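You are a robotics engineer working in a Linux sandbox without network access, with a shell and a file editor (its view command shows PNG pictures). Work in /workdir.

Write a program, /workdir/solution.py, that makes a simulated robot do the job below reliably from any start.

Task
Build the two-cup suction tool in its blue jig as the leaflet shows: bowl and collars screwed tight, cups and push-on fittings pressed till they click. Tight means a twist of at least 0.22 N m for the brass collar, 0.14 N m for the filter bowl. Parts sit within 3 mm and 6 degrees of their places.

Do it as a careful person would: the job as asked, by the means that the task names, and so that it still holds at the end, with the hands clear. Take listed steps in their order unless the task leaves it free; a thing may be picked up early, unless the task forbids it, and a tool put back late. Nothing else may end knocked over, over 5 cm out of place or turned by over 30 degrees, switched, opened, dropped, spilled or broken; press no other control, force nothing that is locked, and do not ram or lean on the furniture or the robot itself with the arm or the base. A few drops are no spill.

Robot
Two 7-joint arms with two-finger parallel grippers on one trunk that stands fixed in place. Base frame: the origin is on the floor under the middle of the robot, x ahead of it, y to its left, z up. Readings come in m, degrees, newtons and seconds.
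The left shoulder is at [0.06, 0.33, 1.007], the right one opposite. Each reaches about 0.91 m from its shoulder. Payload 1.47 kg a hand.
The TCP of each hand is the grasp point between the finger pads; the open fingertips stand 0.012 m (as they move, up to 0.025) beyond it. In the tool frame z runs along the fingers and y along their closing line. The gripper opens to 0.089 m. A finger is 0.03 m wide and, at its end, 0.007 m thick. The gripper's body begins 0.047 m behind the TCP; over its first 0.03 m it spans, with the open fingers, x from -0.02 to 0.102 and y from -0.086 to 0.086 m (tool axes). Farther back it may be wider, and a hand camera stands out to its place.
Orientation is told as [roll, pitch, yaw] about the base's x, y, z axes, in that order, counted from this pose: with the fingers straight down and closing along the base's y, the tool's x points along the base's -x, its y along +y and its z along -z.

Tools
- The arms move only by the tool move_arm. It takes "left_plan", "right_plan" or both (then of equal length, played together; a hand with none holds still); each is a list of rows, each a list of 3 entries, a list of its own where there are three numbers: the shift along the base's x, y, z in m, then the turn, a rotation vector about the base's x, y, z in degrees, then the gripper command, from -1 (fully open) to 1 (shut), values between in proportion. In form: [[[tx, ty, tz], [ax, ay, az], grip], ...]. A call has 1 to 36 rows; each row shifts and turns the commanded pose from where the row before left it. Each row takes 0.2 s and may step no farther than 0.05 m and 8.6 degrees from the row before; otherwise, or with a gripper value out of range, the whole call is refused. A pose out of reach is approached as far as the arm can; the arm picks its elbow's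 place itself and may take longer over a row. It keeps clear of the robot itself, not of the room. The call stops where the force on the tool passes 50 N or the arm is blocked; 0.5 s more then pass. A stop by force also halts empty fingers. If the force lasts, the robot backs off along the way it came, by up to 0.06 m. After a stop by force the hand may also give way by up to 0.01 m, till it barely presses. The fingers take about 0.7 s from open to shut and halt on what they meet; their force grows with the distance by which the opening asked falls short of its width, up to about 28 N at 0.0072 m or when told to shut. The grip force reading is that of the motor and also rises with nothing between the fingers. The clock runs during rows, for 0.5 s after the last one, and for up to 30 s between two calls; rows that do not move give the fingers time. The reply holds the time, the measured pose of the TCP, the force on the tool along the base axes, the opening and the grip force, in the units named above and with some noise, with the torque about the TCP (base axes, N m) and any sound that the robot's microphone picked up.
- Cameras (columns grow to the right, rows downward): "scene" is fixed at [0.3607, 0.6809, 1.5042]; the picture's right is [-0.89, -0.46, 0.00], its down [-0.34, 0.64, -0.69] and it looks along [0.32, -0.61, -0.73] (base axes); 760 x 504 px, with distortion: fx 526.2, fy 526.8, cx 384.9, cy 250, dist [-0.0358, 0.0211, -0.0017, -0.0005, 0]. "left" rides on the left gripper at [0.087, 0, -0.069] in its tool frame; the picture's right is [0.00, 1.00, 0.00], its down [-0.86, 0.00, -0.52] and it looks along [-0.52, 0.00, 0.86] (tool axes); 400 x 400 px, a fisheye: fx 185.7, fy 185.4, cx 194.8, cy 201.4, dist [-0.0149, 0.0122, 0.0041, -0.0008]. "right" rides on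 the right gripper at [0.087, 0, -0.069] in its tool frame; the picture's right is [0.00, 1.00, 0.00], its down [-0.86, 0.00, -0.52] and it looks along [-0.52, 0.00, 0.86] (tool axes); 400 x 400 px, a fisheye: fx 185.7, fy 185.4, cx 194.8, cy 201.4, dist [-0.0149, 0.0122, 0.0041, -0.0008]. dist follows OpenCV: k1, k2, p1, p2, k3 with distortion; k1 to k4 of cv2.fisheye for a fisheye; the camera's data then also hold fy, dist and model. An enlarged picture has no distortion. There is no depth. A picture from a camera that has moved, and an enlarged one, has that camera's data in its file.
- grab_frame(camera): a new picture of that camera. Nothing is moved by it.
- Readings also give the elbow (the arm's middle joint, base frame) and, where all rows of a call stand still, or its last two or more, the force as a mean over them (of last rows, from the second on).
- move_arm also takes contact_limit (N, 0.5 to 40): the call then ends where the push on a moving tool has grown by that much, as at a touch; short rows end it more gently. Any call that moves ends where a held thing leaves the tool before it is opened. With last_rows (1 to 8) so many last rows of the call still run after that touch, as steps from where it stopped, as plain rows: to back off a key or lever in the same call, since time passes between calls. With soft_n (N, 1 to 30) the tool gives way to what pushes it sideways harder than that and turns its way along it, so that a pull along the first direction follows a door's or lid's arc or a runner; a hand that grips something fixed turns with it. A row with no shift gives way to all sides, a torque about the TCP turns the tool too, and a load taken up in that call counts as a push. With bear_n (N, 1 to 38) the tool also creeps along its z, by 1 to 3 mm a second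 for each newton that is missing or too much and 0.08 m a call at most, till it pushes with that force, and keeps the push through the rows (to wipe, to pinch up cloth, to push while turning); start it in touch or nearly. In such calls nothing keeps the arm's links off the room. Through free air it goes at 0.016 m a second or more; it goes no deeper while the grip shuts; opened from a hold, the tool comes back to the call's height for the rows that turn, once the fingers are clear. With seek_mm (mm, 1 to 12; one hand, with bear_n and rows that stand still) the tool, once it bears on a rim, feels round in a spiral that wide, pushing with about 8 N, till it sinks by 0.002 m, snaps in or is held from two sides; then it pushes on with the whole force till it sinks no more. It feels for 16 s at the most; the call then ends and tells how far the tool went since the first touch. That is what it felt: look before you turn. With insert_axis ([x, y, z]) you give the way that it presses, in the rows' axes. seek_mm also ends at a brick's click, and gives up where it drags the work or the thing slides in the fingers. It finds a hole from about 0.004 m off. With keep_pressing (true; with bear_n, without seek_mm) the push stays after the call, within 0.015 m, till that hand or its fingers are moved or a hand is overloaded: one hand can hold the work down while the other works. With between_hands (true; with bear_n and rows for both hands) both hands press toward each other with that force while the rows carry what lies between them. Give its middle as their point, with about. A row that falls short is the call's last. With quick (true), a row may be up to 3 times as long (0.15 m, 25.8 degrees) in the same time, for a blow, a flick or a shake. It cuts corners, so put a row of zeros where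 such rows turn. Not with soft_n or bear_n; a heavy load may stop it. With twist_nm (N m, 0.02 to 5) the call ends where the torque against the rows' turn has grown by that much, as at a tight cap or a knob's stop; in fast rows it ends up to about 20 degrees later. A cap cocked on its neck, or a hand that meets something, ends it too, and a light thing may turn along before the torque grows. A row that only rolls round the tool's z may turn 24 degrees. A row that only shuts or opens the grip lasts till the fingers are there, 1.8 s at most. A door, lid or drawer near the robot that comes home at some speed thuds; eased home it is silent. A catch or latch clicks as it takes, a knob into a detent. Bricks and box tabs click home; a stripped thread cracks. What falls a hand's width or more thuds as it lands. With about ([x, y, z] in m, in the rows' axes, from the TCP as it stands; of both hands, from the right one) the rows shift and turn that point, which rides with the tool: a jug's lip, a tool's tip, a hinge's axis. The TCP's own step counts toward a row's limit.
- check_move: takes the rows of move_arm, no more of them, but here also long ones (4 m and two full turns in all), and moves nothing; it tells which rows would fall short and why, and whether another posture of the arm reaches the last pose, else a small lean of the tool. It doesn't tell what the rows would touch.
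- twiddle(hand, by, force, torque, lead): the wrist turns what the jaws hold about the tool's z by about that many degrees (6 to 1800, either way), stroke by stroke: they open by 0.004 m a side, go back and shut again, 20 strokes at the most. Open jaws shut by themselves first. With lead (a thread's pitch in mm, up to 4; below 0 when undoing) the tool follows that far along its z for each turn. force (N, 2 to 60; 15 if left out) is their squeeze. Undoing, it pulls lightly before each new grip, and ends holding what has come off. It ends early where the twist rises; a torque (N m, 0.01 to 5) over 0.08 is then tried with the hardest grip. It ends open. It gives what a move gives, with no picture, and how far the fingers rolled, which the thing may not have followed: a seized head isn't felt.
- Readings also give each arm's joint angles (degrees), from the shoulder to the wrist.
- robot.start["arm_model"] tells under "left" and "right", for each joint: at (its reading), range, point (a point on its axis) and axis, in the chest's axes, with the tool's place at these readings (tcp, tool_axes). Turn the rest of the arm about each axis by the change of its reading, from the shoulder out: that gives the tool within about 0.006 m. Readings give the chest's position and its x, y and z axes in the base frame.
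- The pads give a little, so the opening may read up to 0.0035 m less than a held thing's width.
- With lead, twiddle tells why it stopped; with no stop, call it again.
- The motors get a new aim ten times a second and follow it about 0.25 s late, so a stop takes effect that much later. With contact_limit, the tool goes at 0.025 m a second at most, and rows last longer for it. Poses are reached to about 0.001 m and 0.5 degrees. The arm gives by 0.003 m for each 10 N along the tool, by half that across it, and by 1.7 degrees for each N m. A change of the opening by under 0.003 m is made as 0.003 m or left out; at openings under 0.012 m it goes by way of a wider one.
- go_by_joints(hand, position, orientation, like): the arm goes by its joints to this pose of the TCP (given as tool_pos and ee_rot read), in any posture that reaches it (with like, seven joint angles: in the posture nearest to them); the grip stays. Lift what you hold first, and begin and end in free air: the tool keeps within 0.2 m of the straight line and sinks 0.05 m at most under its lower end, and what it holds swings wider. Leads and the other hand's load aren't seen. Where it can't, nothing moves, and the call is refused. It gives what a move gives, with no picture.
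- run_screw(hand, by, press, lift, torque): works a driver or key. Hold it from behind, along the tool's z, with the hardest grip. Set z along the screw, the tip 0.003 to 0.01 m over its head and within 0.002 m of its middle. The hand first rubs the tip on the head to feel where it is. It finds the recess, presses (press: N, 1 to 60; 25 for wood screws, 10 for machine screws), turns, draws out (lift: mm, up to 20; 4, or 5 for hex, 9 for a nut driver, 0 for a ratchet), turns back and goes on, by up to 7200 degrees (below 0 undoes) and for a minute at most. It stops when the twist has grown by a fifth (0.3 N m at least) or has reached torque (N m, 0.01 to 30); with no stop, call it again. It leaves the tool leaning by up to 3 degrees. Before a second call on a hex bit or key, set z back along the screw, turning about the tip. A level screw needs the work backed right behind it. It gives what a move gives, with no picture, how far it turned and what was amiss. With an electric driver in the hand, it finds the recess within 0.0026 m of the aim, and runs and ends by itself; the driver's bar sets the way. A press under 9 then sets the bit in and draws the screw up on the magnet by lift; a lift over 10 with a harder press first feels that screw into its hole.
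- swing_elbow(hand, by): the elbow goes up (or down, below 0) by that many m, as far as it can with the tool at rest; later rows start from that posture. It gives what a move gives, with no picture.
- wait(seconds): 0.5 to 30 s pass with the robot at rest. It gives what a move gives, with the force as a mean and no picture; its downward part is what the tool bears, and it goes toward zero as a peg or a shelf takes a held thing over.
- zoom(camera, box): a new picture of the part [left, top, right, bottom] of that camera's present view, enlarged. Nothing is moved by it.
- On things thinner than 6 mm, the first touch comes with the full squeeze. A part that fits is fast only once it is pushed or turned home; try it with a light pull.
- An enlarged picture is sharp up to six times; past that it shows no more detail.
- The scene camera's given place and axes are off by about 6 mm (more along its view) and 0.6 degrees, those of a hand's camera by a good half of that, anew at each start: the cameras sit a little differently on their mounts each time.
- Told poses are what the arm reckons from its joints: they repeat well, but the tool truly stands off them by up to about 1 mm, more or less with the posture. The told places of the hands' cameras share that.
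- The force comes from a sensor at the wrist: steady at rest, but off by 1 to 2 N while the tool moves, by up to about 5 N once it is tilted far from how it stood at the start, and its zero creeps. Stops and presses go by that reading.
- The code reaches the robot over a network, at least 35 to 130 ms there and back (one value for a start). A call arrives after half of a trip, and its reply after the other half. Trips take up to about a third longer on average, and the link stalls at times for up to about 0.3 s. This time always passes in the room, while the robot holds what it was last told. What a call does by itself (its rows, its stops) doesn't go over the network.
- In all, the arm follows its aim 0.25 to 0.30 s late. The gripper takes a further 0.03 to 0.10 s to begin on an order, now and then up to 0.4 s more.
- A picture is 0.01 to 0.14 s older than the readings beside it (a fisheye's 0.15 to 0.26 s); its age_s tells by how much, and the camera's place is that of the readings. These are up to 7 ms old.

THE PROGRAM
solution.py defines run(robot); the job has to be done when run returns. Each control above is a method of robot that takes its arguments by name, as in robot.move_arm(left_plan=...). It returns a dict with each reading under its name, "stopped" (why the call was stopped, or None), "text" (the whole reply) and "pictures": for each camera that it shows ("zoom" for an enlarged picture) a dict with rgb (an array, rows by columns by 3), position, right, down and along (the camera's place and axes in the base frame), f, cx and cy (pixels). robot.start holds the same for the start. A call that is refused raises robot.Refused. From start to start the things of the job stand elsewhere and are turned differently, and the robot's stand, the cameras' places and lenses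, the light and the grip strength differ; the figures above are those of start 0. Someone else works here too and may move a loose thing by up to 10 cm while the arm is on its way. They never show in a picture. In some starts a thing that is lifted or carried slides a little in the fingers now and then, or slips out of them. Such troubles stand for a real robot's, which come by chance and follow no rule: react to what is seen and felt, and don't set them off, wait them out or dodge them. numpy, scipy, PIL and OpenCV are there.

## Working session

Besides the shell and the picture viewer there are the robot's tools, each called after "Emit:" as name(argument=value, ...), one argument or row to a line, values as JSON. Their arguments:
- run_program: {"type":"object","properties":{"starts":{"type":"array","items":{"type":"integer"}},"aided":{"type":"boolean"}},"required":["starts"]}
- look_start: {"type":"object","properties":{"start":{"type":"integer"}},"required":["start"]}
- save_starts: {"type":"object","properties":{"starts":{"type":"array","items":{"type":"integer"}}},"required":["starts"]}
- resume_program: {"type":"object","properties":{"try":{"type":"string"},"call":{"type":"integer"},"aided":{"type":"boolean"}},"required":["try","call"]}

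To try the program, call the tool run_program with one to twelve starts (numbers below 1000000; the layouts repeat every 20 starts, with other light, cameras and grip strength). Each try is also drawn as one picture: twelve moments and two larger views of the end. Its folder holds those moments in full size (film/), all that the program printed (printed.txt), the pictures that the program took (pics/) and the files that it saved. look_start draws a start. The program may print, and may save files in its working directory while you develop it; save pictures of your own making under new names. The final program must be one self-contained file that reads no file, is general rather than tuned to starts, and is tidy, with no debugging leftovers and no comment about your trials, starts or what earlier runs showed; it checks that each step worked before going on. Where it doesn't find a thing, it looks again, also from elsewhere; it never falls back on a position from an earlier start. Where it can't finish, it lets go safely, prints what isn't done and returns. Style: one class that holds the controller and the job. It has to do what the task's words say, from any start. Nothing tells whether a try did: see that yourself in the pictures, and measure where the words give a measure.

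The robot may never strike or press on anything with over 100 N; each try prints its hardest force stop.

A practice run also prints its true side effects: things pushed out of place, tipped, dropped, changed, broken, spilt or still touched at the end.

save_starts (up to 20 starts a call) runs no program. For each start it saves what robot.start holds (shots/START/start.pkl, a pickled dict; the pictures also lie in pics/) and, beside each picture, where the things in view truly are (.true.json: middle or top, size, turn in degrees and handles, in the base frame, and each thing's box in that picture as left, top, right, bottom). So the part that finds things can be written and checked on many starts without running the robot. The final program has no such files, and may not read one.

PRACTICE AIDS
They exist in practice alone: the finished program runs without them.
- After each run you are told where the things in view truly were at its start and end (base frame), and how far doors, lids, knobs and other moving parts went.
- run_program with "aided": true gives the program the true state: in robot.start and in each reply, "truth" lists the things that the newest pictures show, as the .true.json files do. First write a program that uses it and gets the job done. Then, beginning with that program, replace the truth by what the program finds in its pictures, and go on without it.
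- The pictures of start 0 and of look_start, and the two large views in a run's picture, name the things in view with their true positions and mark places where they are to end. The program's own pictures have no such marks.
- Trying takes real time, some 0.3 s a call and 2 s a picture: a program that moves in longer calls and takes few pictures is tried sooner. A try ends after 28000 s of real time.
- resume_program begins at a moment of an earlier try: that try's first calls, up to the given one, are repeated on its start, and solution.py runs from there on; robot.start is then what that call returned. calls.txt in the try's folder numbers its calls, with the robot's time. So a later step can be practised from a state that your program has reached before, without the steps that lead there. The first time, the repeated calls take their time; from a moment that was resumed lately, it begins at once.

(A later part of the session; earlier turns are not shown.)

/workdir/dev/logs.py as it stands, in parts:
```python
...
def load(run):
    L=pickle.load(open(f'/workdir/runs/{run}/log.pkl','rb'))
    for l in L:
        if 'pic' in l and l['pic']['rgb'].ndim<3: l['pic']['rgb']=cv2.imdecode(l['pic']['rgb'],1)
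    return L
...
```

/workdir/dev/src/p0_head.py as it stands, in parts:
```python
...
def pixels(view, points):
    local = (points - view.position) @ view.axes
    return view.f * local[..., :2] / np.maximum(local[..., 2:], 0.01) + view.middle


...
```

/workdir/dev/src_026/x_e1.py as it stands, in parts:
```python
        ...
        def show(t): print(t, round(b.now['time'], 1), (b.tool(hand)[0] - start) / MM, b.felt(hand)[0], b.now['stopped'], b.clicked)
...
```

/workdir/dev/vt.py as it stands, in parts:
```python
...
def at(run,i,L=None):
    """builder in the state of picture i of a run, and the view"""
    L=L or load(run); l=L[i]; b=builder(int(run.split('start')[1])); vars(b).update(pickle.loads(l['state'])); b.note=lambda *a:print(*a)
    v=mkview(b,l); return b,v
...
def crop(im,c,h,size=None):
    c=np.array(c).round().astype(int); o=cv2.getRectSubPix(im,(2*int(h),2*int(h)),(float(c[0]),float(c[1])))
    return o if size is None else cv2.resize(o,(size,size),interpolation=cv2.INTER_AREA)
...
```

```bash
cd /workdir/dev/src; cat p7_act.py
```

```text
    # ---- handling: picking up, putting down, fitting, pressing and screwing

    def lower(self, hand, level, pace=0.0015):
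        """Lets the tool down to a height or till it touches; tells whether it met nothing."""
        return self.shift(hand, min(level - self.pose(hand)[2], 0) * UP, pace, contact_limit=5)

    def hover(self, hand, pose, opening):
        """Brings an empty hand above a pose, its fingers at an opening."""
        narrower = opening < self.width(hand)
        if narrower:
            self.grip(hand, opening)
        self.travel(hand, raised(pose, HOVER))
        if not narrower:
            self.grip(hand, opening)

    def rise(self, hand, height=HOVER):
        """Lifts a hand straight up; an empty one goes on when the fingers only leave what they touched."""
        goal = raised(self.pose(hand), height)
        while not self.line(hand, goal, 0.02):
            if self.arms[hand].load is not None or "left the tool" not in self.now["stopped"]:
                raise RuntimeError(f"the {hand} hand was stopped as it rose: {self.now['stopped']}")

    def bear_down(self, hand, most, enough):
        """Presses straight down, a little harder each time, up to a force or till it is enough.

        The arm's give would take the tool outward; it is kept over its spot as by a soft spring.
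        """
        start = self.tool(hand)[0]
        aim, inward = start, unit((self.arms[hand].shoulder - start) * (1, 1, 0))
        while not enough() and self.felt(hand)[0, 2] < most and aim[2] > start[2] - 0.05:
            aside = 0.7 * (start - self.tool(hand)[0]) + self.felt(hand)[0] / 3000
            nudge = aside * (1, 1, 0) + 0.002 * (0.2 * inward - UP)
            if not self.shift(hand, nudge):
                return
            aim = aim + nudge
            self.note("bear", (self.tool(hand)[0] - start) / MM, self.felt(hand)[0])
        self.shift(hand, self.tool(hand)[0] - aim, 0.01)

    def holding(self, hand):
        arm = self.arms[hand]
        return self.width(hand) > arm.opening + 0.0015 and self.now[hand + "_finger_force"] > 4

    def check_grip(self, hand):
        if not self.holding(hand):
            raise RuntimeError(f"the {self.arms[hand].load.kind} has left the fingers")

    def clasp(self, hand, kind, width):
        """Shuts the fingers on a part, and checks that they hold something of its width."""
        self.grip(hand, width - KINDS[kind].squeeze)
        if not self.holding(hand) or abs(self.width(hand) + KINDS[kind].give - width) > 0.004:
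            self.grip(hand, width + 0.012)
            raise RuntimeError(f"the fingers did not close on the {kind}")

    def look_again(self, move):
        """Looks at a part from above; tells by how much it has turned, or None if it no longer lies as planned."""
        part, planned = move.part, copy(move.part)
        self.hover(move.hand, move.pose, move.opening)
        if not self.on_bench(part):
            return 0.0
        part.weight = 0.0
        self.take_in(self.zoom(move.hand, self.square(middle(part), 0.06)))
        if not any(part is other for other in self.loose) or part.kind != planned.kind:
            return None
        if np.abs(part.axes[2]) @ np.abs(planned.axes[2]) < 0.9 or upright(part) != upright(planned):
            return None
        if KINDS[part.kind].round and abs(part.axes[2, 2]) > 0.5:
            return 0.0
        axis = np.abs(planned.axes.T @ attitude(move.pose)[:, 1]).argmax()
        twist = wrap(2 * (heading(part.axes[:, axis]) - heading(planned.axes[:, axis]))) / 2
        return twist if abs(twist) < 15 else None

    def on_bench(self, part):
        """Whether a loose part rests on the table, not on the bar."""
        return middle(part)[2] < self.table.z + BAR_TOP

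    def pick(self, move):
        """Lifts a part; tells whether it still lay as planned."""
        hand, part, twist = move.hand, move.part, self.look_again(move)
        if twist is None:
            return False
        grasp = pinch(part, move.pose[3] + twist, move.pose[4], move.tipping, move.offset)
        flipped = not KINDS[part.kind].either_way and abs(grasp.normal[2] - move.normal[2]) > 0.5
        if flipped or not np.isfinite(self.crowding(grasp.pose, move.opening, [part])):
            return False
        others = [other for other in self.loose if other is not part]
        self.line(hand, raised(grasp.pose, 0.05))
        self.line(hand, grasp.pose, 0.005, contact_limit=6)
        if self.pose(hand)[2] > grasp.pose[2] + 0.003:
            self.rise(hand)
            raise RuntimeError(f"the fingers met something on their way down to the {part.kind}")
        self.loose = others
        self.clasp(hand, part.kind, grasp.width)
        self.arms[hand].load, self.arms[hand].move, move.normal = in_hand(part, *self.tool(hand)), move, grasp.normal
        self.rise(hand, LIFT)
        return True

    def drag(self, move):
        """Bears lightly on a part and slides it over the table; tells whether it still lay as planned."""
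        hand, part, before = move.hand, move.part, middle(move.part)
        twist = self.look_again(move)
        pose = move.pose + np.append(middle(part) - before, (twist or 0, 0))
        if twist is None or not np.isfinite(self.crowding(pose, move.opening, [part])):
            return False
        self.line(hand, raised(pose, 0.03))
        self.tare(hand)
        self.line(hand, raised(pose, 0.004), 0.005, contact_limit=5)
        self.lower(hand, pose[2] - 0.005, 0.001)
        if abs(self.pose(hand)[2] - pose[2]) < 0.004:
            self.shift(hand, -0.004 * UP, 0.002)
            self.shift(hand, move.way, 0.004, contact_limit=12)
            part.position = part.position + (self.pose(hand) - pose)[:3] * (1, 1, 0)
        self.rise(hand)
        part.weight = 0.0
        self.look_at(middle(part) * (1, 1, 0) + self.table.z * UP)
        return np.linalg.norm(middle(part) - before) > 0.01

    def round_load(self, hand):
        """Points round the held part, with room for it to have slid."""
        return np.vstack([skin(s, 0.02) for s in solids_of(in_room(self.arms[hand].load, *self.tool(hand)), margin=0.01)])

    def check_load(self, hand, view):
        """Measures in a picture how the part sits in the fingers; tells whether it has slid far."""
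        arm = self.arms[hand]
        self.check_grip(hand)
        body, axes = in_room(arm.load, *view.tool), view.tool[1]
        pivot = middle(body)

        def where(edge, change):
            return pixels(view, moved(edge.points, change, pivot, axes))

        edge = self.edges(view, solids_of(body, "look"))
        blunt = Record(view=view, normals=edge.normals * view.f * MM / np.linalg.norm(pivot - view.position) / 3)
        scores = self.contrast(blunt, pixels(view, edge.points + (SLIDES[:, :3] * MM @ axes.T)[:, None])).mean(1)
        sizes = np.linalg.norm(SLIDES, axis=1)
        best = (scores * (1 - sizes / 200)).argmax()
        self.note("slide", SLIDES[best], scores[best] / scores[sizes < 4.1].max())
        if scores[best] > 1.24 * scores[sizes < 4.1].max():
            arm.load = in_hand(shifted(body, SLIDES[best], pivot, axes), *view.tool)
            return True
        start = self.search(edge, where, np.array([(x, y, 0, 0, 0, 0) for x, y in product(range(-4, 5), (-1, 0, 1))]))
        change, share = self.fit([edge], where, [3, 1.5, 0.3, 0, 1, 0], start, (3, 2, 2, 1.5))
        self.note("load", body.kind, change, share)
        trust = 1 if share > 0.55 and np.linalg.norm(change) > 2.5 else 0.4 * (share > 0.45)
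        arm.load = in_hand(shifted(body, trust * change, pivot, axes), *view.tool)
        return False

    def check_bar(self, view):
        """Measures in a picture where the bar is as its hand sees it."""
        load, parts = self.arms[view.hand].load, self.mounted()
        solids = solids_of(self.jig, "look") + [s for part in parts for s in solids_of(part, "look")]
        others = placed(STAND, self.jig.position, self.jig.axes)
        others += [] if load is None else solids_of(in_room(load, *view.tool), margin=0.001)

        def where(edge, change):
            return pixels(view, moved(edge.points, change, self.jig.position))

        edge = self.edges(view, solids, others)
        start = self.search(edge, where, np.pad(grid(4, 0.8, 2), ((0, 0), (0, 4))))
        change, share = self.fit([edge], where, [3, 3, 0.2, 0, 0, 0], start, (3, 2, 2, 1.5))
        self.note("bar", len(edge.points), change, share)
        if share > 0.4:
            self.jig = shifted(self.jig, change * (1, 1, 0, 0, 0, 0), self.jig.position)

    def put_down(self, move):
        """Sets the held part on the table."""
        hand, arm, normal, yaw = move.hand, self.arms[move.hand], move.normal, move.goal.pose[3]
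        point = np.append(middle(move.goal.result)[:2], self.table.z)
        self.travel(hand, raised(setting(arm.load, normal, point, [yaw])[0], LIFT))
        self.check_load(hand, self.zoom(hand, self.round_load(hand)))
        pose = setting(arm.load, normal, point, [yaw])[0]
        if self.line(hand, raised(pose, 0.004), 0.003, contact_limit=5):
            self.lower(hand, pose[2] - 0.01, 0.001)
        self.check_grip(hand)
        short = self.pose(hand)[2] - pose[2]
        if short > 0.018:
            self.rise(hand)
            raise RuntimeError(f"something is in the way where the {arm.load.kind} is to be put down")
        part = in_room(arm.load, *self.tool(hand))
        part.position, part.weight, part.urgency = part.position - short * UP, 0.0, 0
        self.let_go(hand, 0.014)
        self.loose.append(part)
        self.rise(hand)

    def let_go(self, hand, spare):
        arm = self.arms[hand]
        self.grip(hand, (self.width(hand) if arm.load is None else arm.move.width) + spare)
        arm.load = None

    def sight(self, hand, site, above):
        """Looks at the held part and at its pin, from a pose just short of the pin."""
        load, axes = self.arms[hand].load, attitude(above)
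        pin = drum(7, (-6, 0))
        pin.centre += self.on_bar(site, site.entry if site.kind != "bowl" else 0.009).position
        before = [up * UP + far * turn([0, 0, angle]) @ (-1, 0, 0)
                  for up, angle, far in product((0, 0.02), (0, 30, -30), (0.075, 0.055))]
        backed = [0.01 * UP - far * axes[:, 2] for far in (0.03, 0.045, 0.06, 0.08)] + [0.06 * UP]
        for step in before + backed:
            pose, eye = above + np.append(step, (0, 0)), above[:3] + step + axes @ CAMERA_AT
            solids = solids_of(in_room(load, pose[:3], axes), margin=0.002) + placed(hand_solids(self.width(hand))[5:], pose[:3], axes)
            seen = not hidden(skin(pin, 0.007), eye, solids).any() and unit(pin.centre - eye) @ axes @ CAMERA_AXES[:, 2] > 0.7
            if (seen or step is backed[-1]) and self.clearance(pose[None], self.outline(hand))[0] > 0.008:
                if self.travel(hand, pose, must=False):
                    break
        else:
            raise RuntimeError(f"the {hand} arm cannot bring the {site.kind} over its place")
        self.note("sight", step)
        if self.check_load(hand, self.zoom(hand, self.round_load(hand))):
            raise RuntimeError(f"the {site.kind} has slid in the fingers")
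        self.check_bar(self.zoom(hand, np.vstack([self.square(pin.centre, 0.025), self.square(pin.centre - 0.02 * UP, 0.025)])))

    def aim(self, hand, point):
        """Brings the middle of the held part over a point, at its present height."""
        for _ in range(3):
            miss = (point - middle(in_room(self.arms[hand].load, *self.tool(hand)))) * (1, 1, 0)
            if np.linalg.norm(miss) < 0.0002:
                break
            self.shift(hand, miss)

    def sink(self, hand, level, entry):
        """Lowers a held part over a pin, with a gentle push where it catches; tells how much is left."""
        stages = ((entry - 0.004, 0.0012), (level + 0.003, 0.005), (level - 0.002, 0.0012))
        while True:
            free = all(self.lower(hand, stop, pace) for stop, pace in stages if stop < self.pose(hand)[2])
            caught = self.pose(hand)[2]
            self.note("sink", free, (caught - level) / MM, self.felt(hand)[0])
            if free or caught < level + 0.001:
                break
            self.bear_down(hand, 10, lambda: self.pose(hand)[2] < max(caught - 0.003, level))
            if self.pose(hand)[2] > caught - 0.002:
                break
        return self.pose(hand)[2] - level

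    def fit_on(self, move, site):
        """Lets the held part down on its pin and leaves it there."""
        hand, arm, yaw = move.hand, self.arms[move.hand], move.goal.pose[3]
        depth = site.entry - site.rest
        clear, top = depth + 0.007, depth

        def goal():
            return setting(arm.load, move.normal, self.on_bar(site, site.rest).position, [yaw])[0]

        self.sight(hand, site, raised(goal(), clear))
        self.travel(hand, raised(goal(), clear))
        self.tare(hand)
        self.clicked = False
        for offset in PECKS:
            self.aim(hand, self.on_bar(site, 0).position + offset)
            left = self.sink(hand, goal()[2] + move.goal.drop, goal()[2] + depth)
            self.check_grip(hand)
            top = max(top, left + move.goal.drop)
            if left < max(top - site.bite - move.goal.drop, 0.0017):
                break
            self.shift(hand, (goal()[2] + top + 0.003 - self.pose(hand)[2]) * UP, 0.005)
        else:
            raise RuntimeError(f"the {site.kind} does not go over its pin")
        self.let_go(hand, 0.012)
        site.foot = site.rest
        self.rise(hand, max(HOVER, clear + 0.006))
        if not (site.click and self.clicked):
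            self.inspect(hand, site)

    def come_down(self, hand, site, pose, opening):
        """Brings the open fingers over a mounted part, corrected by a look at it; tells the new pose."""
        self.hover(hand, pose, opening)
        before = self.on_bar(site, site.foot)
        self.check_bar(self.zoom(hand, self.square(middle(before), 0.04)))
        pose = pose + np.append(self.on_bar(site, site.foot).position - before.position, (0, 0))
        self.line(hand, raised(pose, 0.03))
        self.tare(hand)
        return pose

    def press(self, site):
        """Presses a part down with the fingertips: a push fit till it clicks, another part gently."""
        push = self.push(site)
        if push is None:
            raise RuntimeError(f"no hand can press the {site.kind}")
        hand, pose = push.hand, self.come_down(push.hand, site, push.pose, site.tips)
        level = pose[2] + site.rest - site.foot
        self.line(hand, raised(pose, 0.004), 0.005, contact_limit=5)
        self.sink(hand, level, pose[2])
        if site.click:
            self.bear_down(hand, 45, lambda: self.clicked or self.pose(hand)[2] < level - 0.012)
        self.rise(hand)
        if site.click and not self.clicked:
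            raise RuntimeError(f"the {site.kind} did not click")
        site.foot = site.seat
        if not site.click:
            self.inspect(hand, site)

    def screw(self, site):
        """Turns a threaded part down, stroke by stroke, till it takes the twist.

        It turns fast under the robot's guard, and in small steps once that has felt a twist.
        """
        stroke = self.stroke(site)
        if stroke is None:
            raise RuntimeError(f"no hand can turn the {site.kind}")
        hand, width, first, last = stroke.hand, stroke.grasp.width, stroke.poses[0, 3], stroke.poses[-1, 3]
        self.come_down(hand, site, raised(stroke.poses[0], site.foot - site.rest), width + 0.012)
        axis, lead = self.on_bar(site, 0).position, (site.rest - site.seat) / site.run
        idle, twists, wary = [], [], 0

        def twist():
            force, torque = self.felt(hand)
            return torque[2] + np.cross(self.tool(hand)[0] - axis, force)[2]

        def tight():
            return len(twists) > 2 and np.mean(twists[-3:]) > site.twist

        for _ in range(int((site.run + 540) / (first - last)) + 2):
            yaws = np.linspace(self.pose(hand)[3], first, int(abs(first - self.pose(hand)[3]) / 8) + 2)[1:]
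            poses = setting(stroke.grasp.held, UP, axis + site.foot * UP, yaws)
            if not (self.move(hand, poses) if idle else self.line(hand, poses[-1], 0.005, contact_limit=6)):
                raise RuntimeError(f"the fingers met something beside the {site.kind}")
            idle = idle[-5:] + [twist()]
            self.clasp(hand, site.kind, width)
            seating = -0.0005 * UP
            while self.pose(hand)[3] > last + 2.5 and not tight():
                yaw, give = self.pose(hand)[3], self.felt(hand)[0] * (1, 1, 0) / 9000
                axis += give
                pace = 2 if wary else 4 if site.foot < site.seat + 150 * lead else 8
                count = 1 if wary else int(np.ceil(min(yaw - last, 140) / pace))
                pace = min(pace, (yaw - last) / count)
                rows = [((give + seating) / count - pace * lead * UP, -pace * UP)] * count
                about = ((axis - self.tool(hand)[0]) * (1, 1, 0)).tolist()
                free = self.play(hand, rows, about=about, **({} if wary else {"twist_nm": 0.13}))
                self.arms[hand].yaw, seating = yaw - count * pace / 2, 0 * UP
                site.foot = max(site.foot - (yaw - self.pose(hand)[3]) * lead, site.seat)
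                twists = twists + [twist() - np.mean(idle)] if wary else []
                wary = 6 if not free or np.mean(twists[-3:] or 0) > 0.06 else max(wary - 1, 0)
                self.note("turn", self.pose(hand)[3], (site.foot - site.seat) / lead, twist() - np.mean(idle), self.felt(hand)[0], free)
            self.grip(hand, width + 0.012)
            idle.append(twist())
            if tight():
                break
        self.rise(hand)
        if not tight():
            raise RuntimeError(f"the {site.kind} does not come tight")
        early, site.foot = site.foot > site.seat + 0.002, site.seat
        if early:
            self.inspect(hand, site)

    def measure(self, view, site):
        """The share of a mounted part's edges that a picture shows, and the height of its foot there."""
        others = solids_of(self.jig, "look") + [s for other in self.mounted([site]) for s in solids_of(other, "look")]
        spread, found = [0.7, 0.7, 2, 0, 0, 2 * (not KINDS[site.kind].round)], [(0.0, site.foot)]

        def where(edge, change):
            return pixels(view, moved(edge.points, change, middle(part)))

        for level in np.arange(site.foot, site.entry + 0.003, 0.002):
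            part = self.on_bar(site, level)
            edge = self.edges(view, solids_of(part, "look"), others)
            if len(edge.points) > 30:
                change, share = self.fit([edge], where, spread, reaches=(4, 3, 2, 1.5))
                found.append((share - 0.04 * np.linalg.norm(change[:2]) - 0.15 * (level > site.foot), level + change[2] * MM))
        return max(found)

    def inspect(self, hand, site):
        """Looks whether a part sits on its pin as low as it should; in doubt, also from other sides."""
        part, looks = self.on_bar(site, site.foot), [(0.0, site.foot)]
        corners = np.vstack([self.square(part.position, 0.035), self.square(part.position + 0.04 * UP, 0.03)])
        for bearings in (None, (100, 120, 140), (220, 240, 260)):
            if bearings is None or self.look_aslant(hand, middle(part), bearings):
                looks.append(self.measure(self.zoom(hand, corners), site))
                share, level = looks[-1]
                self.note("inspect", site.kind, share, (level - site.foot) / MM)
                if share > 0.53 and level < site.foot + 0.003:
                    return
        share, level = max(looks)
        if share > 0.42:
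            site.foot = level if level > site.foot + 0.003 else site.foot
        elif site.foot >= site.rest:
            site.foot, self.last_seen = None, part.position
            if site.entry - site.rest < 0.04:
                part.weight, part.urgency = 0.0, 1
                self.loose.append(part)
            raise RuntimeError(f"the {site.kind} does not sit well on its pin")
```

```bash
cd /workdir/dev/src; cat p8_job.py x_log.py x_res.py x_run.py x_chaos.py; cat ../mk.sh
```

```text
    # ---- the job

    def get_bearings(self):
        """Finds the jig, the leaflet and the table's edge, and how both hand cameras sit."""
        for hand in HANDS * 2:
            with suppress(self.robot.Refused):
                self.park(hand)
        stances = (("left", 0.70, 0.06), ("right", 0.70, 0.0), ("left", 0.62, 0.28), ("right", 0.62, -0.2))
        for hand, x, y in stances:
            point = np.array([x, y, self.table.z])
            if self.look_down(hand, point, 0.46):
                overview = self.zoom(hand, self.square(point, 0.42))
                self.jig = self.jig or self.find_jig(overview)
                self.leaflet = self.jig and self.find_leaflet(overview)
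                if self.leaflet:
                    break
        if self.jig is None:
            raise RuntimeError("the jig is not to be seen")
        self.table.front = self.find_front(overview)
        self.table.sides = self.jig.position[1] + np.array([-0.71, 0.71])
        for hand in sorted(HANDS, key=lambda hand: hand != overview.hand):
            self.calibrate(hand)
            if hand == overview.hand:
                self.table.front = self.find_front(self.corrected(overview, self.arms[hand].eye))
                self.leaflet = self.find_leaflet(overview) or self.leaflet
            self.survey(hand)

    def look_at(self, point, height=0.36, half=0.17, hands=None, bearings=(150, 180, 210)):
        """Takes in the table round a point from above, with the nearer hand if it can."""
        for hand in hands or sorted(HANDS, key=lambda hand: np.linalg.norm(point - self.arms[hand].shoulder)):
            if self.arms[hand].load is None and self.look_down(hand, point, height, bearings):
                self.take_in(self.zoom(hand, self.square(point, half)))
                return

    def survey(self, hand, offset=0.0, bearings=(150, 180, 210)):
        """Takes in a hand's half of the table."""
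        side = 1 if hand == "left" else -1
        for x, y in ((0.09, 0.13), (0.09, 0.42), (-0.14, 0.42), (-0.14, 0.14)):
            point = self.jig.position + (x, side * (y + offset), -BAR_TOP)
            self.look_at(point, hands=[hand], bearings=bearings)

    def choose(self, sites):
        """A loose part for one of a step's open sites, and that site."""
        wanted = [site for site in sites if site.foot is None]
        parts = sorted((part for part in self.loose if part.kind == wanted[0].kind), key=lambda part: -part.weight)
        parts = sorted(parts[:len(wanted)], key=lambda part: -(part.position @ self.jig.axes[:, 1]))
        if len(parts) == len(wanted):
            pairs = list(zip(parts, wanted))
        else:
            pairs = list(product(parts, wanted))
        return sorted(pairs, key=lambda pair: np.linalg.norm(pair[0].position - self.on_bar(pair[1], 0).position))

    def missing(self):
        """The kinds of which fewer parts are known than there are."""
        known = [body.kind for body in self.loose + self.mounted()]
        return [kind for kind, count in COUNTS.items() if known.count(kind) < count]

    def hunt(self, kind):
        """Looks for a part, first round where one was last seen and then all over the table."""
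        near, self.last_seen = self.last_seen, None
        looks = [] if near is None else [lambda: self.look_at(near * (1, 1, 0) + self.table.z * UP)]
        for offset, bearings in ((0, (150, 180, 210)), (-0.12, (60, 90, 270, 300)), (0.08, (30, 330))):
            looks += [lambda hand=hand, how=(offset, bearings): self.survey(hand, *how) for hand in HANDS]
        for look in looks:
            look()
            if kind not in self.missing():
                return True
        self.sought.add(kind)
        return False

    def advance(self, sites):
        """Does the next thing that a step of the leaflet needs."""
        for site in sites:
            if site.foot is not None and not site.done:
                if site.twist:
                    self.screw(site)
                elif site.click and self.clicked:
                    site.foot = site.seat
                elif site.click or site.foot > site.seat:
                    self.press(site)
                site.done = site.foot == site.seat
                return
        for kind in COUNTS:
            if kind in self.missing() and kind not in self.sought:
                self.hunt(kind)
        self.look_ahead()
        for part in [part for part in self.loose if part.urgency]:
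            site = next((site for later in self.steps for site in later if site.kind == part.kind and not site.done), None)
            move = site and self.relocation(part, site)
            part.urgency = part.urgency - 1 if move else 0
            if move:
                return self.transfer(move, site)
        pairs = self.choose(sites)
        for part, site in pairs:
            move = self.next_move(part, site)
            if move:
                return self.transfer(move, site)
        if pairs:
            self.look_at(pairs[0][0].position * (1, 1, 0) + self.table.z * UP)
            raise RuntimeError(f"no hand can take the {sites[0].kind}")
        if not self.hunt(sites[0].kind):
            raise RuntimeError(f"no loose {sites[0].kind} is to be seen")

    def transfer(self, move, site):
        """Takes or drags a part to another spot on the table, or takes it to its site."""
        self.last_seen = middle(move.part)
        self.note("move", move.hand, move.part.kind, move.pose, move.way if hasattr(move, "way") else move.goal.pose, move.cost)
        if not (self.drag(move) if hasattr(move, "way") else self.pick(move)):
            self.shunned.append((move.hand, move.pose))
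        elif hasattr(move, "way"):
            return
        elif hasattr(move.goal, "result"):
            self.put_down(move)
        else:
            self.fit_on(move, site)

    def free_hands(self, site):
        """Backs the hands off after a trouble, and puts down what they still hold."""
        for hand, arm in self.arms.items():
            if arm.parked:
                continue
            if arm.load is not None and not self.holding(hand):
                arm.load, self.last_seen = None, self.tool(hand)[0]
            if arm.load is None and self.holding(hand):
                self.let_go(hand, 0.02)
            for _ in range(3):
                if self.clearance(self.pose(hand)[None], self.outline(hand))[0] < 0.012:
                    self.rise(hand, 0.05)
            if arm.load is not None:
                arm.move.held, arm.move.cost = arm.load, 0.0
                if self.staging_move([arm.move], site) is None:
                    raise RuntimeError(f"there is no place to put the {arm.load.kind} down")
                self.put_down(arm.move)

    def recover(self, sites):
        """Gets ready to try again in another way, with a new look at a part that is half mounted."""
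        self.shunned += [self.errand] if self.errand else []
        self.free_hands(sites[0])
        for site in sites:
            if site.foot is not None and not site.done:
                self.inspect(self.errand[0], site)

    def carry_out(self, sites):
        """Works at a step of the leaflet till it is done, through troubles."""
        troubles, troubled, self.shunned = 0, False, []
        for _ in range(45):
            try:
                if troubled:
                    self.recover(sites)
                troubled = False
                self.advance(sites)
            except (RuntimeError, self.robot.Refused) as trouble:
                self.note("TROUBLE", trouble)
                troubles, troubled = troubles + 1, True
                if troubles > 7:
                    raise
            if all(site.done for site in sites):
                return
        raise RuntimeError(f"the {sites[0].kind} keeps getting away")

    def withdraw(self):
        """Puts down what the hands may hold and brings them clear, as far as that can be done."""
        for action in [lambda: self.free_hands(self.steps[0][0])] * 2 + [lambda hand=hand: self.park(hand) for hand in HANDS]:
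            try:
                action()
            except (RuntimeError, self.robot.Refused) as trouble:
                print(f"While withdrawing: {trouble}.")

    def build(self):
        """Does the whole job, and tells what is left undone."""
        try:
            if self.jig is None:
                self.get_bearings()
            for sites in self.steps:
                if not all(site.done for site in sites):
                    self.carry_out(sites)
        except (RuntimeError, self.robot.Refused) as trouble:
            print(f"Giving up: {trouble}.")
        self.withdraw()
        undone = [site.kind for sites in self.steps for site in sites if not site.done]
        print(f"Not done: {', '.join(undone)}." if undone else "The suction tool is built.")


import pickle, traceback, time as _time
np.set_printoptions(precision=3, suppress=True, linewidth=200)
NAMES={'guide bush':'bush','stem spring':'spring','stem sleeve':'sleeve','filter element':'filter','brass collar':'collar','bellows cup':'cup','filter bowl':'bowl','vacuum sensor':'sensor','vacuum ejector':'ejector','bronze silencer':'silencer'}
class Logged(Builder):
    def __init__(self, robot):
        self.log = []; self.truth = robot.start.get('truth'); self.notes = open('notes.txt', 'w'); self.states = {}
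        outer = self
        class Proxy:
            start = robot.start; Refused = robot.Refused
            def __getattr__(s, name):
                def f(**k):
                    r = getattr(robot, name)(**k)
                    if r.get('pictures'): outer.truth = r.get('truth')
                    outer.calls += 1
                    if r.get('stopped') and not any(w in r['stopped'] for w in ('torque grew', 'push', 'force on the tool changed')): outer.note('STOP', r['stopped'][:150])
                    h = [l for l in r['text'].splitlines() if 'heard' in l]
                    if h: outer.note('HEARD', h)
                    return r
                return f
        self.calls = 0
        super().__init__(Proxy())
    def note(self, *a):
        print(self.calls, round(self.now['time']), *[round(x, 3) if isinstance(x, float) else x for x in a], file=self.notes, flush=True)
    def state(self):
        return pickle.dumps({k: getattr(self, k, None) for k in ('arms', 'table', 'jig', 'leaflet', 'loose', 'steps', 'last_seen', 'clicked', 'sought', 'errand', 'shunned')})
    def view(self, hand, picture):
        pic = dict(picture); pic['rgb'] = cv2.imencode('.png', pic['rgb'])[1]
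        tag = [f.name for f in traceback.extract_stack() if f.name not in ('view', 'zoom')][-1]
        lens = {h: self.arms[h].lens for h in HANDS}
        for h in HANDS: self.arms[h].lens = lens[h] and {k: v for k, v in lens[h].items() if k in ('f', 'cx', 'cy')}
        self.log.append(dict(tag=tag, hand=hand, pic=pic, tool=self.tool(hand), width=self.width(hand), truth=self.truth,
                             q=self.now[hand + '_joint angles'], call=self.calls, state=self.state(), time=self.now['time']))
        return super().view(hand, picture)
    def take_in(self, view):
        super().take_in(view)
        T = [t for t in self.truth or [] if t['name'] in NAMES]
        for p in self.loose:
            if p.weight and T and getattr(p, 'told', None) is not p.position:
                p.told = p.position
                t = min(T, key=lambda t: np.linalg.norm(middle(p) - t['centre'])); e = (middle(p) - t['centre']) / MM
                if np.linalg.norm(e) > 3.5 or NAMES[t['name']] != p.kind: self.note('MISFIND', len(self.log) - 1, p.kind, t['name'], e, p.quality, p.weight)
    def check_bar(self, view):
        super().check_bar(view)
        T = [t for t in self.truth or [] if t['name'] == 'tool bar']
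        if T: self.note('barerr', ((self.jig.position - T[0]['centre']) / MM)[:2].round(1))
    def check_load(self, hand, view):
        p = in_room(self.arms[hand].load, *view.tool)
        super().check_load(hand, view)
        T = [t for t in self.truth or [] if NAMES.get(t['name']) == p.kind]
        if T:
            t = min(T, key=lambda t: np.linalg.norm(middle(p) - t['centre'])); e = (t['centre'] - middle(p)) / MM @ view.tool[1]
            tilt = t['tilt'] - np.degrees(np.arccos(np.clip(p.axes[2, 2], -1, 1)))
            self.note('SLID' if np.linalg.norm(e) > 2.5 or abs(tilt) > 3 else 'inhand', len(self.log) - 1, e.round(1), round(tilt))
    def screw(self, site):
        super().screw(site); self.note('screwed', site.kind, [(t['centre'], t['tilt']) for t in self.truth or [] if NAMES.get(t['name']) == site.kind])
    def advance(self, sites):
        self.states[self.calls] = self.state(); self.note('advance', sites[0].kind, len(self.loose))
        return super().advance(sites)
    def hunt(self, kind):
        self.note('HUNT', kind, self.last_seen); r = None
        try: r = super().hunt(kind); return r
        finally: self.note('HUNTED', r, [(t['centre'], t['tilt']) for t in self.truth or [] if NAMES.get(t['name']) == kind])
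    def save(self):
        pickle.dump(self.log, open('log.pkl', 'wb')); pickle.dump(self.states, open('states.pkl', 'wb'))

def resumed(robot, run, call):
    s = int(run.split('start')[1])
    start = dict(robot.start)
    start.setdefault('arm_model', pickle.load(open(f'/workdir/shots/{s % 20}/start.pkl', 'rb'))['arm_model'])
    class R:
        Refused = robot.Refused
        def __getattr__(self, n): return getattr(robot, n)
    r = R(); r.start = start
    b = Logged(r); b.calls = call
    states = pickle.load(open(f'/workdir/runs/{run}/states.pkl', 'rb'))
    vars(b).update(pickle.loads(states[max(k for k in states if k <= call)]))
    return b

def finish(b):
    try: b.build()
    except Exception as e:
        b.note(traceback.format_exc()); print('FAILED', b.calls, repr(e)[:150])
    b.save()

def run(robot):
    finish(Logged(robot))

class Chaos(Logged):
    def move(self, hand, poses, settle=1, **limits):
        arm = self.arms[hand]
        if not hasattr(self, 'rng'): self.rng = np.random.default_rng(int(self.now['left_tool_pos'][0] * 1e4 + self.now['right_tool_pos'][1] * 1e6) % 100000)
        if arm.load is None or settle != 2 or len(poses) < 8 or self.rng.random() > 0.22:
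            return super().move(hand, poses, settle, **limits)
        k = int(self.rng.integers(1, min(len(poses), 34)))
        rows = self.rows(hand, poses)[:k + 2]; shut, wide = 1 - 2 * arm.opening / OPEN, max(1 - 2 * (arm.move.width + 0.012) / OPEN, -1)
        arm.parked = False
        self.call('move_arm', **{hand + '_plan': [[s.tolist(), t.tolist(), float(shut if i < k else wide)] for i, (s, t) in enumerate(rows)]})
        arm.yaw = poses[len(rows) - 1, 3]
        self.grip(hand, arm.opening); self.call('wait', seconds=1.5)
        self.robot.grab_frame(camera='scene')
        T = [t for t in self.truth if NAMES.get(t['name']) == arm.load.kind]
        t = min(T, key=lambda t: np.linalg.norm((t['centre'] - poses[k, :3])[:2]) + 10 * (t['centre'][2] > 0.8)) if T else None
        self.note('CHAOS', arm.load.kind, 'from', (poses[k, :3] - self.jig.position + (0, 0, 0.066)), 'to', t and ((t['centre'] - self.jig.position + (0, 0, 0.066)), t['tilt']))
        self.now['stopped'] = 'chaos'
        return False

def run(robot):
    finish(Chaos(robot))
cd /workdir/dev; python3 build.py ../solution.py p0_head.py p0b_kinds.py p1_motion.py p2_vision.py p3_look.py p4_find.py p5_parts.py p6_plan.py p7_act.py p8_job.py x_log.py x_res.py ${1:-x_run.py} && python3 -c "import ast;ast.parse(open('/workdir/solution.py').read())" && wc -l ../solution.py
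```

```bash
cd /workdir/dev; cat vt.py logs.py ed.py; cat t39.py; ls ../runs | tail -15
```

```text
import pickle,numpy as np,time,types,sys,json
from logs import *
np.set_printoptions(precision=2,suppress=True,linewidth=170)
exec(''.join(open('/workdir/dev/src/'+n).read() for n in ('p0_head.py','p0b_kinds.py','p1_motion.py','p2_vision.py','p3_look.py','p4_find.py','p5_parts.py','p6_plan.py','p7_act.py','p8_job.py')))
def builder(s=0):
    return Builder(types.SimpleNamespace(start=pickle.load(open(f'/workdir/shots/{s%20}/start.pkl','rb'))))
def mkview(b,l):
    b.tool=lambda h:l['tool']; b.width=lambda h:l['width']
    v=b.view(l['hand'],l['pic']); v.rgb=l['pic']['rgb']; v.log=l; return v
def draw(v,places,k=2,col=(0,255,0),im=None,gam=0.7):
    if im is None: im=cv2.resize(np.clip((v.rgb/255.)**gam*260,0,255).astype(np.uint8),None,fx=k,fy=k,interpolation=cv2.INTER_CUBIC)
    for p in places.reshape(-1,2):
        x,y=((p+0.5)*k-0.5).round().astype(int)
        if 0<=x<im.shape[1] and 0<=y<im.shape[0]: im[y,x]=col
    return im
def rect(v,o,u,w,ur,wr,k,grid=10):
    U,V=np.meshgrid(np.arange(ur[0]*k,ur[1]*k)/k,np.arange(wr[0]*k,wr[1]*k)/k)
    P=o+U[...,None]*np.array(u)/1000+V[...,None]*np.array(w)/1000
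    im=cv2.remap(v.rgb,pixels(v,P).astype(np.float32),None,cv2.INTER_CUBIC); im=np.clip((im/255.)**0.7*270,0,255).astype(np.uint8); ov=im.copy()
    for a in range(int(np.ceil(ur[0]/grid))*grid,int(ur[1]),grid):
        x=int((a-ur[0])*k); cv2.line(ov,(x,0),(x,im.shape[0]),(0,255,0),1)
        for o_ in (im,ov): cv2.putText(o_,str(a),(x+1,10),0,0.35,(255,255,0),1)
    for a in range(int(np.ceil(wr[0]/grid))*grid,int(wr[1]),grid):
        y=int((a-wr[0])*k); cv2.line(ov,(0,y),(im.shape[1],y),(0,255,0),1)
        for o_ in (im,ov): cv2.putText(o_,str(a),(1,y-1),0,0.35,(255,255,0),1)
    return cv2.addWeighted(im,0.8,ov,0.2,0)
RUNS={0:'016',1:'016',2:'015',3:'016',4:'016',6:'016',8:'016',9:'016',12:'016',15:'016',17:'016'}
def survey(s): return load(f'{RUNS[s]}_start{s}')
def barpos(L):
    p=np.array([t for l in L for t in l['truth'] if t['name']=='tool bar'][0]['centre']); p[2]=0.806; return p
def dimedges(b,v,make,d0,pos,axes,others=()):
    """edge samples with their derivative by the dims"""
    base=placed(make(d0),pos,axes); out=[]
    var=[placed(make(d0+0.01*e),pos,axes) for e in np.eye(len(d0))]
    P=[];N=[];D=[]
    for i,s in enumerate(base):
        e=b.edges(v,[s],[*(base if s.paint!='inner' else []),*others])
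        if not len(e.points): continue
        loc=(e.points-s.centre)@s.axes/np.maximum(s.half,1e-9)
        P.append(e.points);N.append(e.normals); D.append(np.stack([(w[i].centre+(loc*w[i].half)@w[i].axes.T-e.points)/0.01 for w in var],-1))
    return Record(view=v,points=np.vstack(P),normals=np.vstack(N),D=np.vstack(D))

NAMES={'guide bush':'bush','stem spring':'spring','stem sleeve':'sleeve','filter element':'filter','brass collar':'collar','bellows cup':'cup','filter bowl':'bowl','vacuum sensor':'sensor','vacuum ejector':'ejector','bronze silencer':'silencer'}
def truebody(t):
    k=NAMES[t['name']]; c=np.array(t['centre'])
    if t['tilt']>45: ax=turn([0,0,t['yaw']+90])@turn([90,0,0])
    else: ax=turn([0,0,t['yaw']])
    return Record(kind=k,position=c-ax[:,2]*KINDS[k].height/2,axes=ax)
def ready(s):
    """builder with calibrated eyes, and the log"""
    L=survey(s); b=builder(s); c=pickle.load(open('/workdir/dev/cal.pkl','rb'))[s]
    for h in HANDS: b.arms[h].eye=c[h][0]; b.jig=b.arms[h].jig=c[h][1]
    return b,L
def at(run,i,L=None):
    """builder in the state of picture i of a run, and the view"""
    L=L or load(run); l=L[i]; b=builder(int(run.split('start')[1])); vars(b).update(pickle.loads(l['state'])); b.note=lambda *a:print(*a)
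    v=mkview(b,l); return b,v
def truth_near(v,kind,p):
    T=[t for t in v.log['truth'] if NAMES.get(t['name'])==kind]
    return min(T,key=lambda t:np.linalg.norm(p-t['centre'])) if T else None
def crop(im,c,h,size=None):
    c=np.array(c).round().astype(int); o=cv2.getRectSubPix(im,(2*int(h),2*int(h)),(float(c[0]),float(c[1])))
    return o if size is None else cv2.resize(o,(size,size),interpolation=cv2.INTER_AREA)
def world(s):
    w=pickle.load(open('/workdir/dev/world.pkl','rb'))[s]; b=builder(s); b.jig,b.leaflet,b.table.front=w['jig'],w['leaflet'],w['front']
    b.table.sides=b.jig.position[1]+np.array([-0.71,0.71]); b.loose=[truebody(t) for t in w['parts']]; b.note=lambda *a:None; return b
import pickle,cv2,numpy as np,glob,sys
def load(run):
    L=pickle.load(open(f'/workdir/runs/{run}/log.pkl','rb'))
    for l in L:
        if 'pic' in l and l['pic']['rgb'].ndim<3: l['pic']['rgb']=cv2.imdecode(l['pic']['rgb'],1)
    return L
def tile(ims,cols):
    h=max(i.shape[0] for i in ims); w=max(i.shape[1] for i in ims)
    M=np.zeros((h*((len(ims)+cols-1)//cols),w*cols,3),np.uint8)
    for i,im in enumerate(ims): M[i//cols*h:i//cols*h+im.shape[0],i%cols*w:i%cols*w+im.shape[1]]=im
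    return M
def show(ims,cols,out='/workdir/dev/m.png'): cv2.imwrite(out,tile(ims,cols)[...,::-1])
def sub(p,a,b):
    p='/workdir/dev/src/'+p; s=open(p).read(); assert s.count(a)==1,(p,a,s.count(a)); open(p,'w').write(s.replace(a,b))
def cut(p,a,b,new):
    p='/workdir/dev/src/'+p; s=open(p).read(); i=s.index(a); j=s.index(b,i) if b else len(s); open(p,'w').write(s[:i]+new+s[j:])
import sys,pickle,numpy as np
L=pickle.load(open(f'/workdir/runs/{sys.argv[1]}/log.pkl','rb'))
for i,e in enumerate(L):
    if int(sys.argv[3])<=e['call']<=int(sys.argv[4]):
        print(i,e['tag'],e['call'],round(e['time'],1),e['hand'],e['tool'][0].round(3),[(t['centre'],t['tilt'],t.get('turn')) for t in e['truth'] or [] if sys.argv[2] in t['name']])
028_start5
028_start6
029_start10
030_start20
030_start21
030_start23
030_start24
030_start25
030_start27
030_start28
030_start29
030_start32
030_start33
030_start35
030_start38
```

```bash
cd /workdir/dev; export OMP_NUM_THREADS=1; python3 t39.py 030_start27 eject 355 440 | cut -c1-200; cat > t46.py <<'E'
from vt import *
run=sys.argv[1]; L=load(run); ims=[]
for i,l in enumerate(L):
    if int(sys.argv[3])<=l['call']<=int(sys.argv[4]):
        T=[t for t in l['truth'] or [] if sys.argv[2] in t['name']]
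        b,v=at(run,i,L)
        for t in T:
            p=pixels(v,np.array(t['centre']))
            if (p>0).all() and (p<v.image.shape[1::-1]).all():
                bare=b.bare(v); im=np.clip((v.rgb/255.)**0.7*260,0,255).astype(np.uint8)
                im[cv2.morphologyEx(bare.astype(np.uint8),cv2.MORPH_GRADIENT,np.ones((2,2)))>0]=(255,0,255)
                c=crop(im,p,70,280); cv2.putText(c,str(i),(2,14),0,0.5,(255,255,0),1); ims.append(c); print(i,l['tag'],b.table.front,t['centre'])
show(ims[:12],4)
E
python3 t46.py 030_start27 eject 364 600
```

```text
54 look_again 358 630.8 left [ 0.585 -0.034  0.843] [([0.586, -0.034, 0.757], 0, None)]
55 look_at 368 647.0 left [0.583 0.018 1.017] [([0.438, -0.031, 0.753], 90, None)]
56 look_at 372 651.3 left [0.699 0.231 1.017] [([0.438, -0.031, 0.753], 90, None)]
57 look_at 375 655.7 left [0.716 0.526 1.005] [([0.438, -0.031, 0.753], 90, None)]
58 look_at 378 659.4 left [0.468 0.522 1.018] [([0.438, -0.031, 0.753], 90, None)]
59 look_at 381 663.0 left [0.469 0.246 1.017] [([0.438, -0.031, 0.753], 90, None)]
60 look_at 388 673.8 right [ 0.717 -0.062  1.006] [([0.438, -0.031, 0.753], 90, None)]
61 look_at 391 678.0 right [ 0.707 -0.367  1.017] [([0.438, -0.031, 0.753], 90, None)]
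62 look_at 394 681.7 right [ 0.478 -0.367  1.016] [([0.438, -0.031, 0.753], 90, None)]
63 look_at 397 685.9 right [ 0.477 -0.087  1.017] [([0.438, -0.031, 0.753], 90, None)]
64 look_at 404 697.4 left [0.533 0.463 1.017] [([0.438, -0.031, 0.753], 90, None)]
65 look_at 407 701.3 left [0.572 0.176 1.017] [([0.438, -0.031, 0.753], 90, None)]
66 look_at 412 712.1 right [ 0.523 -0.139  1.017] [([0.438, -0.031, 0.753], 90, None)]
67 look_at 416 717.3 right [0.504 0.115 1.005] [([0.438, -0.031, 0.753], 90, None)]
68 look_at 422 729.6 left [0.547 0.6   1.011] [([0.438, -0.031, 0.753], 90, None)]
69 look_at 426 734.3 left [0.607 0.345 1.017] [([0.438, -0.031, 0.753], 90, None)]
70 look_at 431 747.4 right [ 0.599 -0.456  1.017] [([0.438, -0.031, 0.753], 90, None)]
71 look_at 434 751.6 right [ 0.614 -0.139  1.017] [([0.438, -0.031, 0.753], 90, None)]
72 look_at 440 764.8 left [0.698 0.231 1.018] [([0.438, -0.031, 0.753], 90, None)]
63 look_at 0.4315104546710898 [0.438, -0.031, 0.753]
65 look_at 0.4315104546710898 [0.438, -0.031, 0.753]
67 look_at 0.4315104546710898 [0.438, -0.031, 0.753]
71 look_at 0.4315104546710898 [0.438, -0.031, 0.753]
79 look_at 0.4315104546710898 [0.438, -0.031, 0.753]
81 look_at 0.4315104546710898 [0.438, -0.031, 0.753]
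83 look_at 0.4315104546710898 [0.438, -0.031, 0.753]
87 look_at 0.4315104546710898 [0.438, -0.031, 0.753]
95 look_at 0.4315104546710898 [0.438, -0.031, 0.753]
97 look_at 0.4315104546710898 [0.438, -0.031, 0.753]
99 look_at 0.4315104546710898 [0.438, -0.031, 0.753]
103 look_at 0.4315104546710898 [0.438, -0.031, 0.753]
112 look_at 0.4315104546710898 [0.438, -0.031, 0.753]
```

View /workdir/dev/m.png

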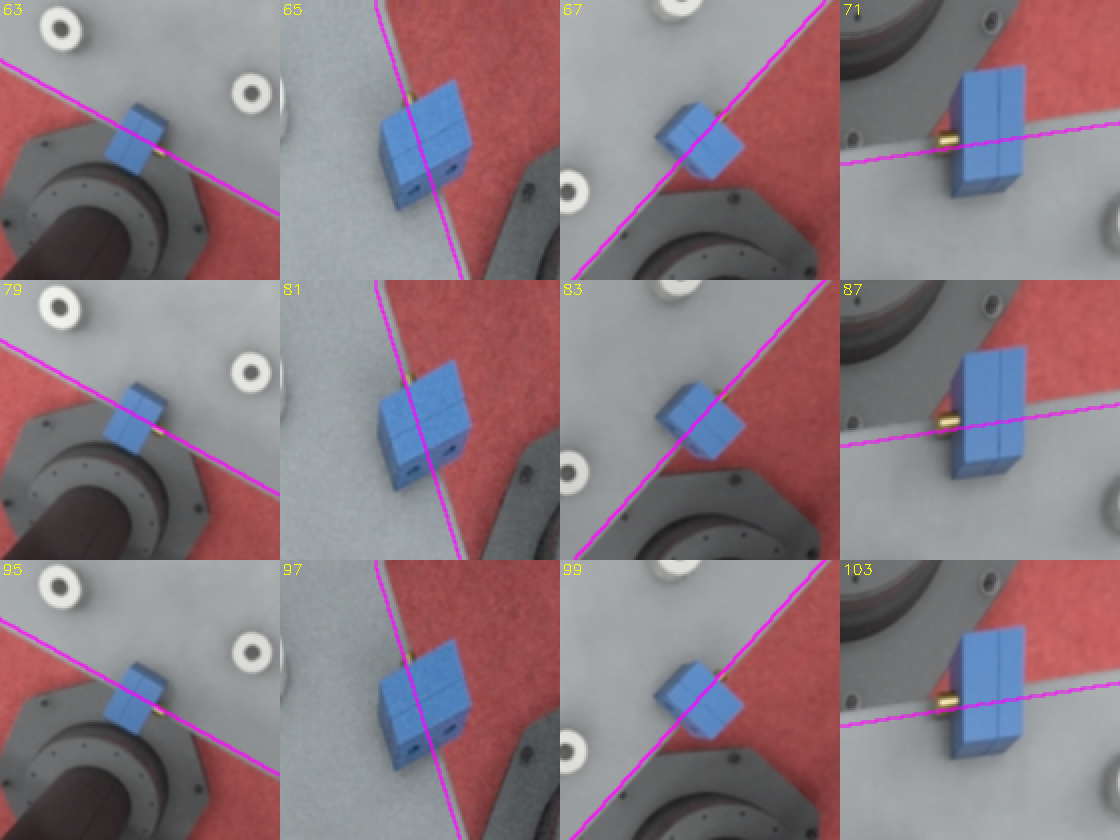

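```bash
cd /workdir/dev; cat t43.py; cat t45.py; ls -la hard*.pkl world.pkl
```

```text
from vt import *
def samples(seed,n):
    rng=np.random.default_rng(seed)
    while n:
        s=int(rng.integers(20)); b=world(s); part=b.loose[rng.integers(len(b.loose))]
        for sites in b.steps:
            if sites[0].kind==part.kind: break
            b.loose=[p for p in b.loose if p.kind!=sites[0].kind]
            for x in sites: x.foot=x.seat
        site=sites[rng.integers(len(sites))]
        groups=postures(part.kind); g=groups[-1] if (rng.random()<0.65 and part.kind not in('cup','collar')) else groups[rng.integers(len(groups)-1)]
        ax=turn([0,0,rng.uniform(0,360)])@g[0]
        point=b.on_bar(site,0).position*(1,1,0)+0.74*UP+0.16*np.sqrt(rng.random())*turn([0,0,rng.uniform(0,360)])[0]
        new=resting(part.kind,ax,point)
        if rng.random()<0.25:
            loc=(point-b.jig.position)@b.jig.axes
            if abs(loc[1])>0.16: continue
            if abs(ax[2,2])<0.5: ax=turn([0,0,heading(b.jig.axes[:,0])+180*rng.integers(2)])@g[0]
            loc[0]=np.sign(loc[0])*(0.0465+KINDS[part.kind].girth.max()/2); new=resting(part.kind,ax,b.jig.position+b.jig.axes@loc)
        part.position,part.axes=new.position,new.axes
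        if b.gap(b.cargo(part)[None],b.obstacles([part]),0.01)[0]<0.0002: continue
        n-=1; yield s,b,part,site
def tell(s,b,part): return (s,part.kind,((middle(part)-b.jig.position)@b.jig.axes)[:2].round(3),round(b.jig.position[0],2),'up' if abs(part.axes[2,2])>0.5 else round(heading(part.axes[:,2])))
if __name__=='__main__':
    bad=[];n=0
    for s,b,part,site in samples(int(sys.argv[1]),150):
        n+=1
        if b.grasps(part) or b.grasps(part,thorough=True): continue
        d=b.dragging(part,site)
        print(*tell(s,b,part),d and round(d.cost,1),flush=True); bad.append((s,b.loose,b.steps,[p is part for p in b.loose].index(True)))
    print(len(bad),n); pickle.dump(bad,open(f'hard{sys.argv[1]}.pkl','wb'))
from vt import *
# general orientations for hard cases
import vt
def attitude6(poses):
    A=attitude5(poses)
    if poses.shape[-1]==5: return A
    return A@Rotation.from_rotvec(np.radians(poses[...,5:6])*np.array([1,0,0])).as_matrix()
attitude5=vt.attitude; vt.attitude=attitude6
def solve(b,hand,poses,elbow):
    joints=np.tile(np.radians(UPRIGHT_ARM),(len(poses),1)); position=b.forward(hand,joints[:1])[0][0]
    start=np.array([*position,180,0,0])
    for share in np.minimum(np.arange(1,19)/8,1): joints,miss=b.nearer(hand,joints,start+share*(poses-start),0.3)
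    j=joints.copy(); ok=(miss<0.002)&(np.degrees(j[:,3])>elbow)
    low,high=b.arms[hand].limits; ok&=((j>low+0.1)&(j<high-0.1)).all(1)
    return ok,np.degrees(j[:,3])
def cases():
    for k in (3,4):
        for s,loose,steps,i in pickle.load(open(f'hard{k}.pkl','rb')):
            b=world(s); b.loose,b.steps=loose,steps; yield s,b,loose[i]
from t43 import tell
def free(b,poses,width,part,along):
    pts=hand_points(round(width/MM)); out=[]
    for p in poses:
        way=-attitude6(p)[:,2] if along else UP
        ps=p+np.pad(np.outer((0,0.015,0.03,0.05),way),((0,0),(0,3)))
        if b.clearance(ps[:1],pts[::5],[part],MM)[0]<0: out.append(False); continue
        pads,rest=(b.clearance(ps,pts[w],[part]).min() for w in (pts[:,2]>-0.02,pts[:,2]<=-0.02))
        out.append(pads>0.0002 and rest>0.003)
        if out[-1]: break
    return any(out)
if __name__=='__main__':
  for n,(s,b,part) in enumerate(cases()):
    if n%2!=int(sys.argv[1]): continue
    block=solids_of(part)[0]; top=block.centre+(np.abs(block.axes[2])@block.half)*UP; res=[]
    for mode in ('touch','pinch'):
      for rolls,elbow in (((0,),43),((0,),22),((-30,-20,-10,10,20,30),43),((-30,-20,-10,10,20,30),22)):
        found=False
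        for hand in HANDS:
            P=np.array([(0,0,0,yaw,tilt,roll) for yaw in b.yaws(hand,part.position) for tilt in range(-40,65,5) for roll in rolls],float)
            A=attitude6(P)
            if mode=='touch':
                w=0.0; tips=np.array([(x,y,fingertip(0)) for x in (-PAD,PAD) for y in (-0.007,0.007)])
                low=(A@tips.T).transpose(0,2,1); k=low[...,2].argmin(1); off=low[np.arange(len(P)),k]
                P[:,:3]=top-off*(0.7,0.7,1)
            else:
                ws=2*(np.abs(A[:,:,1]@block.axes)@block.half if not(block.round and abs(part.axes[2,2])>.5) else np.full(len(P),block.half[0])); w=np.median(ws)+0.009
                tips=np.array([(x,y,fingertip(w)) for x in (-PAD,PAD) for y in (-w/2-0.007,w/2+0.007)])
                low=(A@tips.T).transpose(0,2,1)[...,2].min(1)
                P[:,:3]=block.centre-A[:,:,2]*(fingertip(w)-0.006); P[:,2]=np.maximum(P[:,2],0.742-low)
            ok,j4=solve(b,hand,P,elbow)
            if free(b,P[ok],w,part,False): found=True; break
        res.append(int(found))
    print(*tell(s,b,part),res,flush=True)
-rw-r--r-- 1 agent agent  4886 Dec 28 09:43 hard1.pkl
-rw-r--r-- 1 agent agent 11050 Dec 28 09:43 hard2.pkl
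-rw-r--r-- 1 agent agent 60540 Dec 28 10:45 hard3.pkl
-rw-r--r-- 1 agent agent 64845 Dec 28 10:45 hard4.pkl
-rw-r--r-- 1 agent agent 54834 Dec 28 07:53 world.pkl
```

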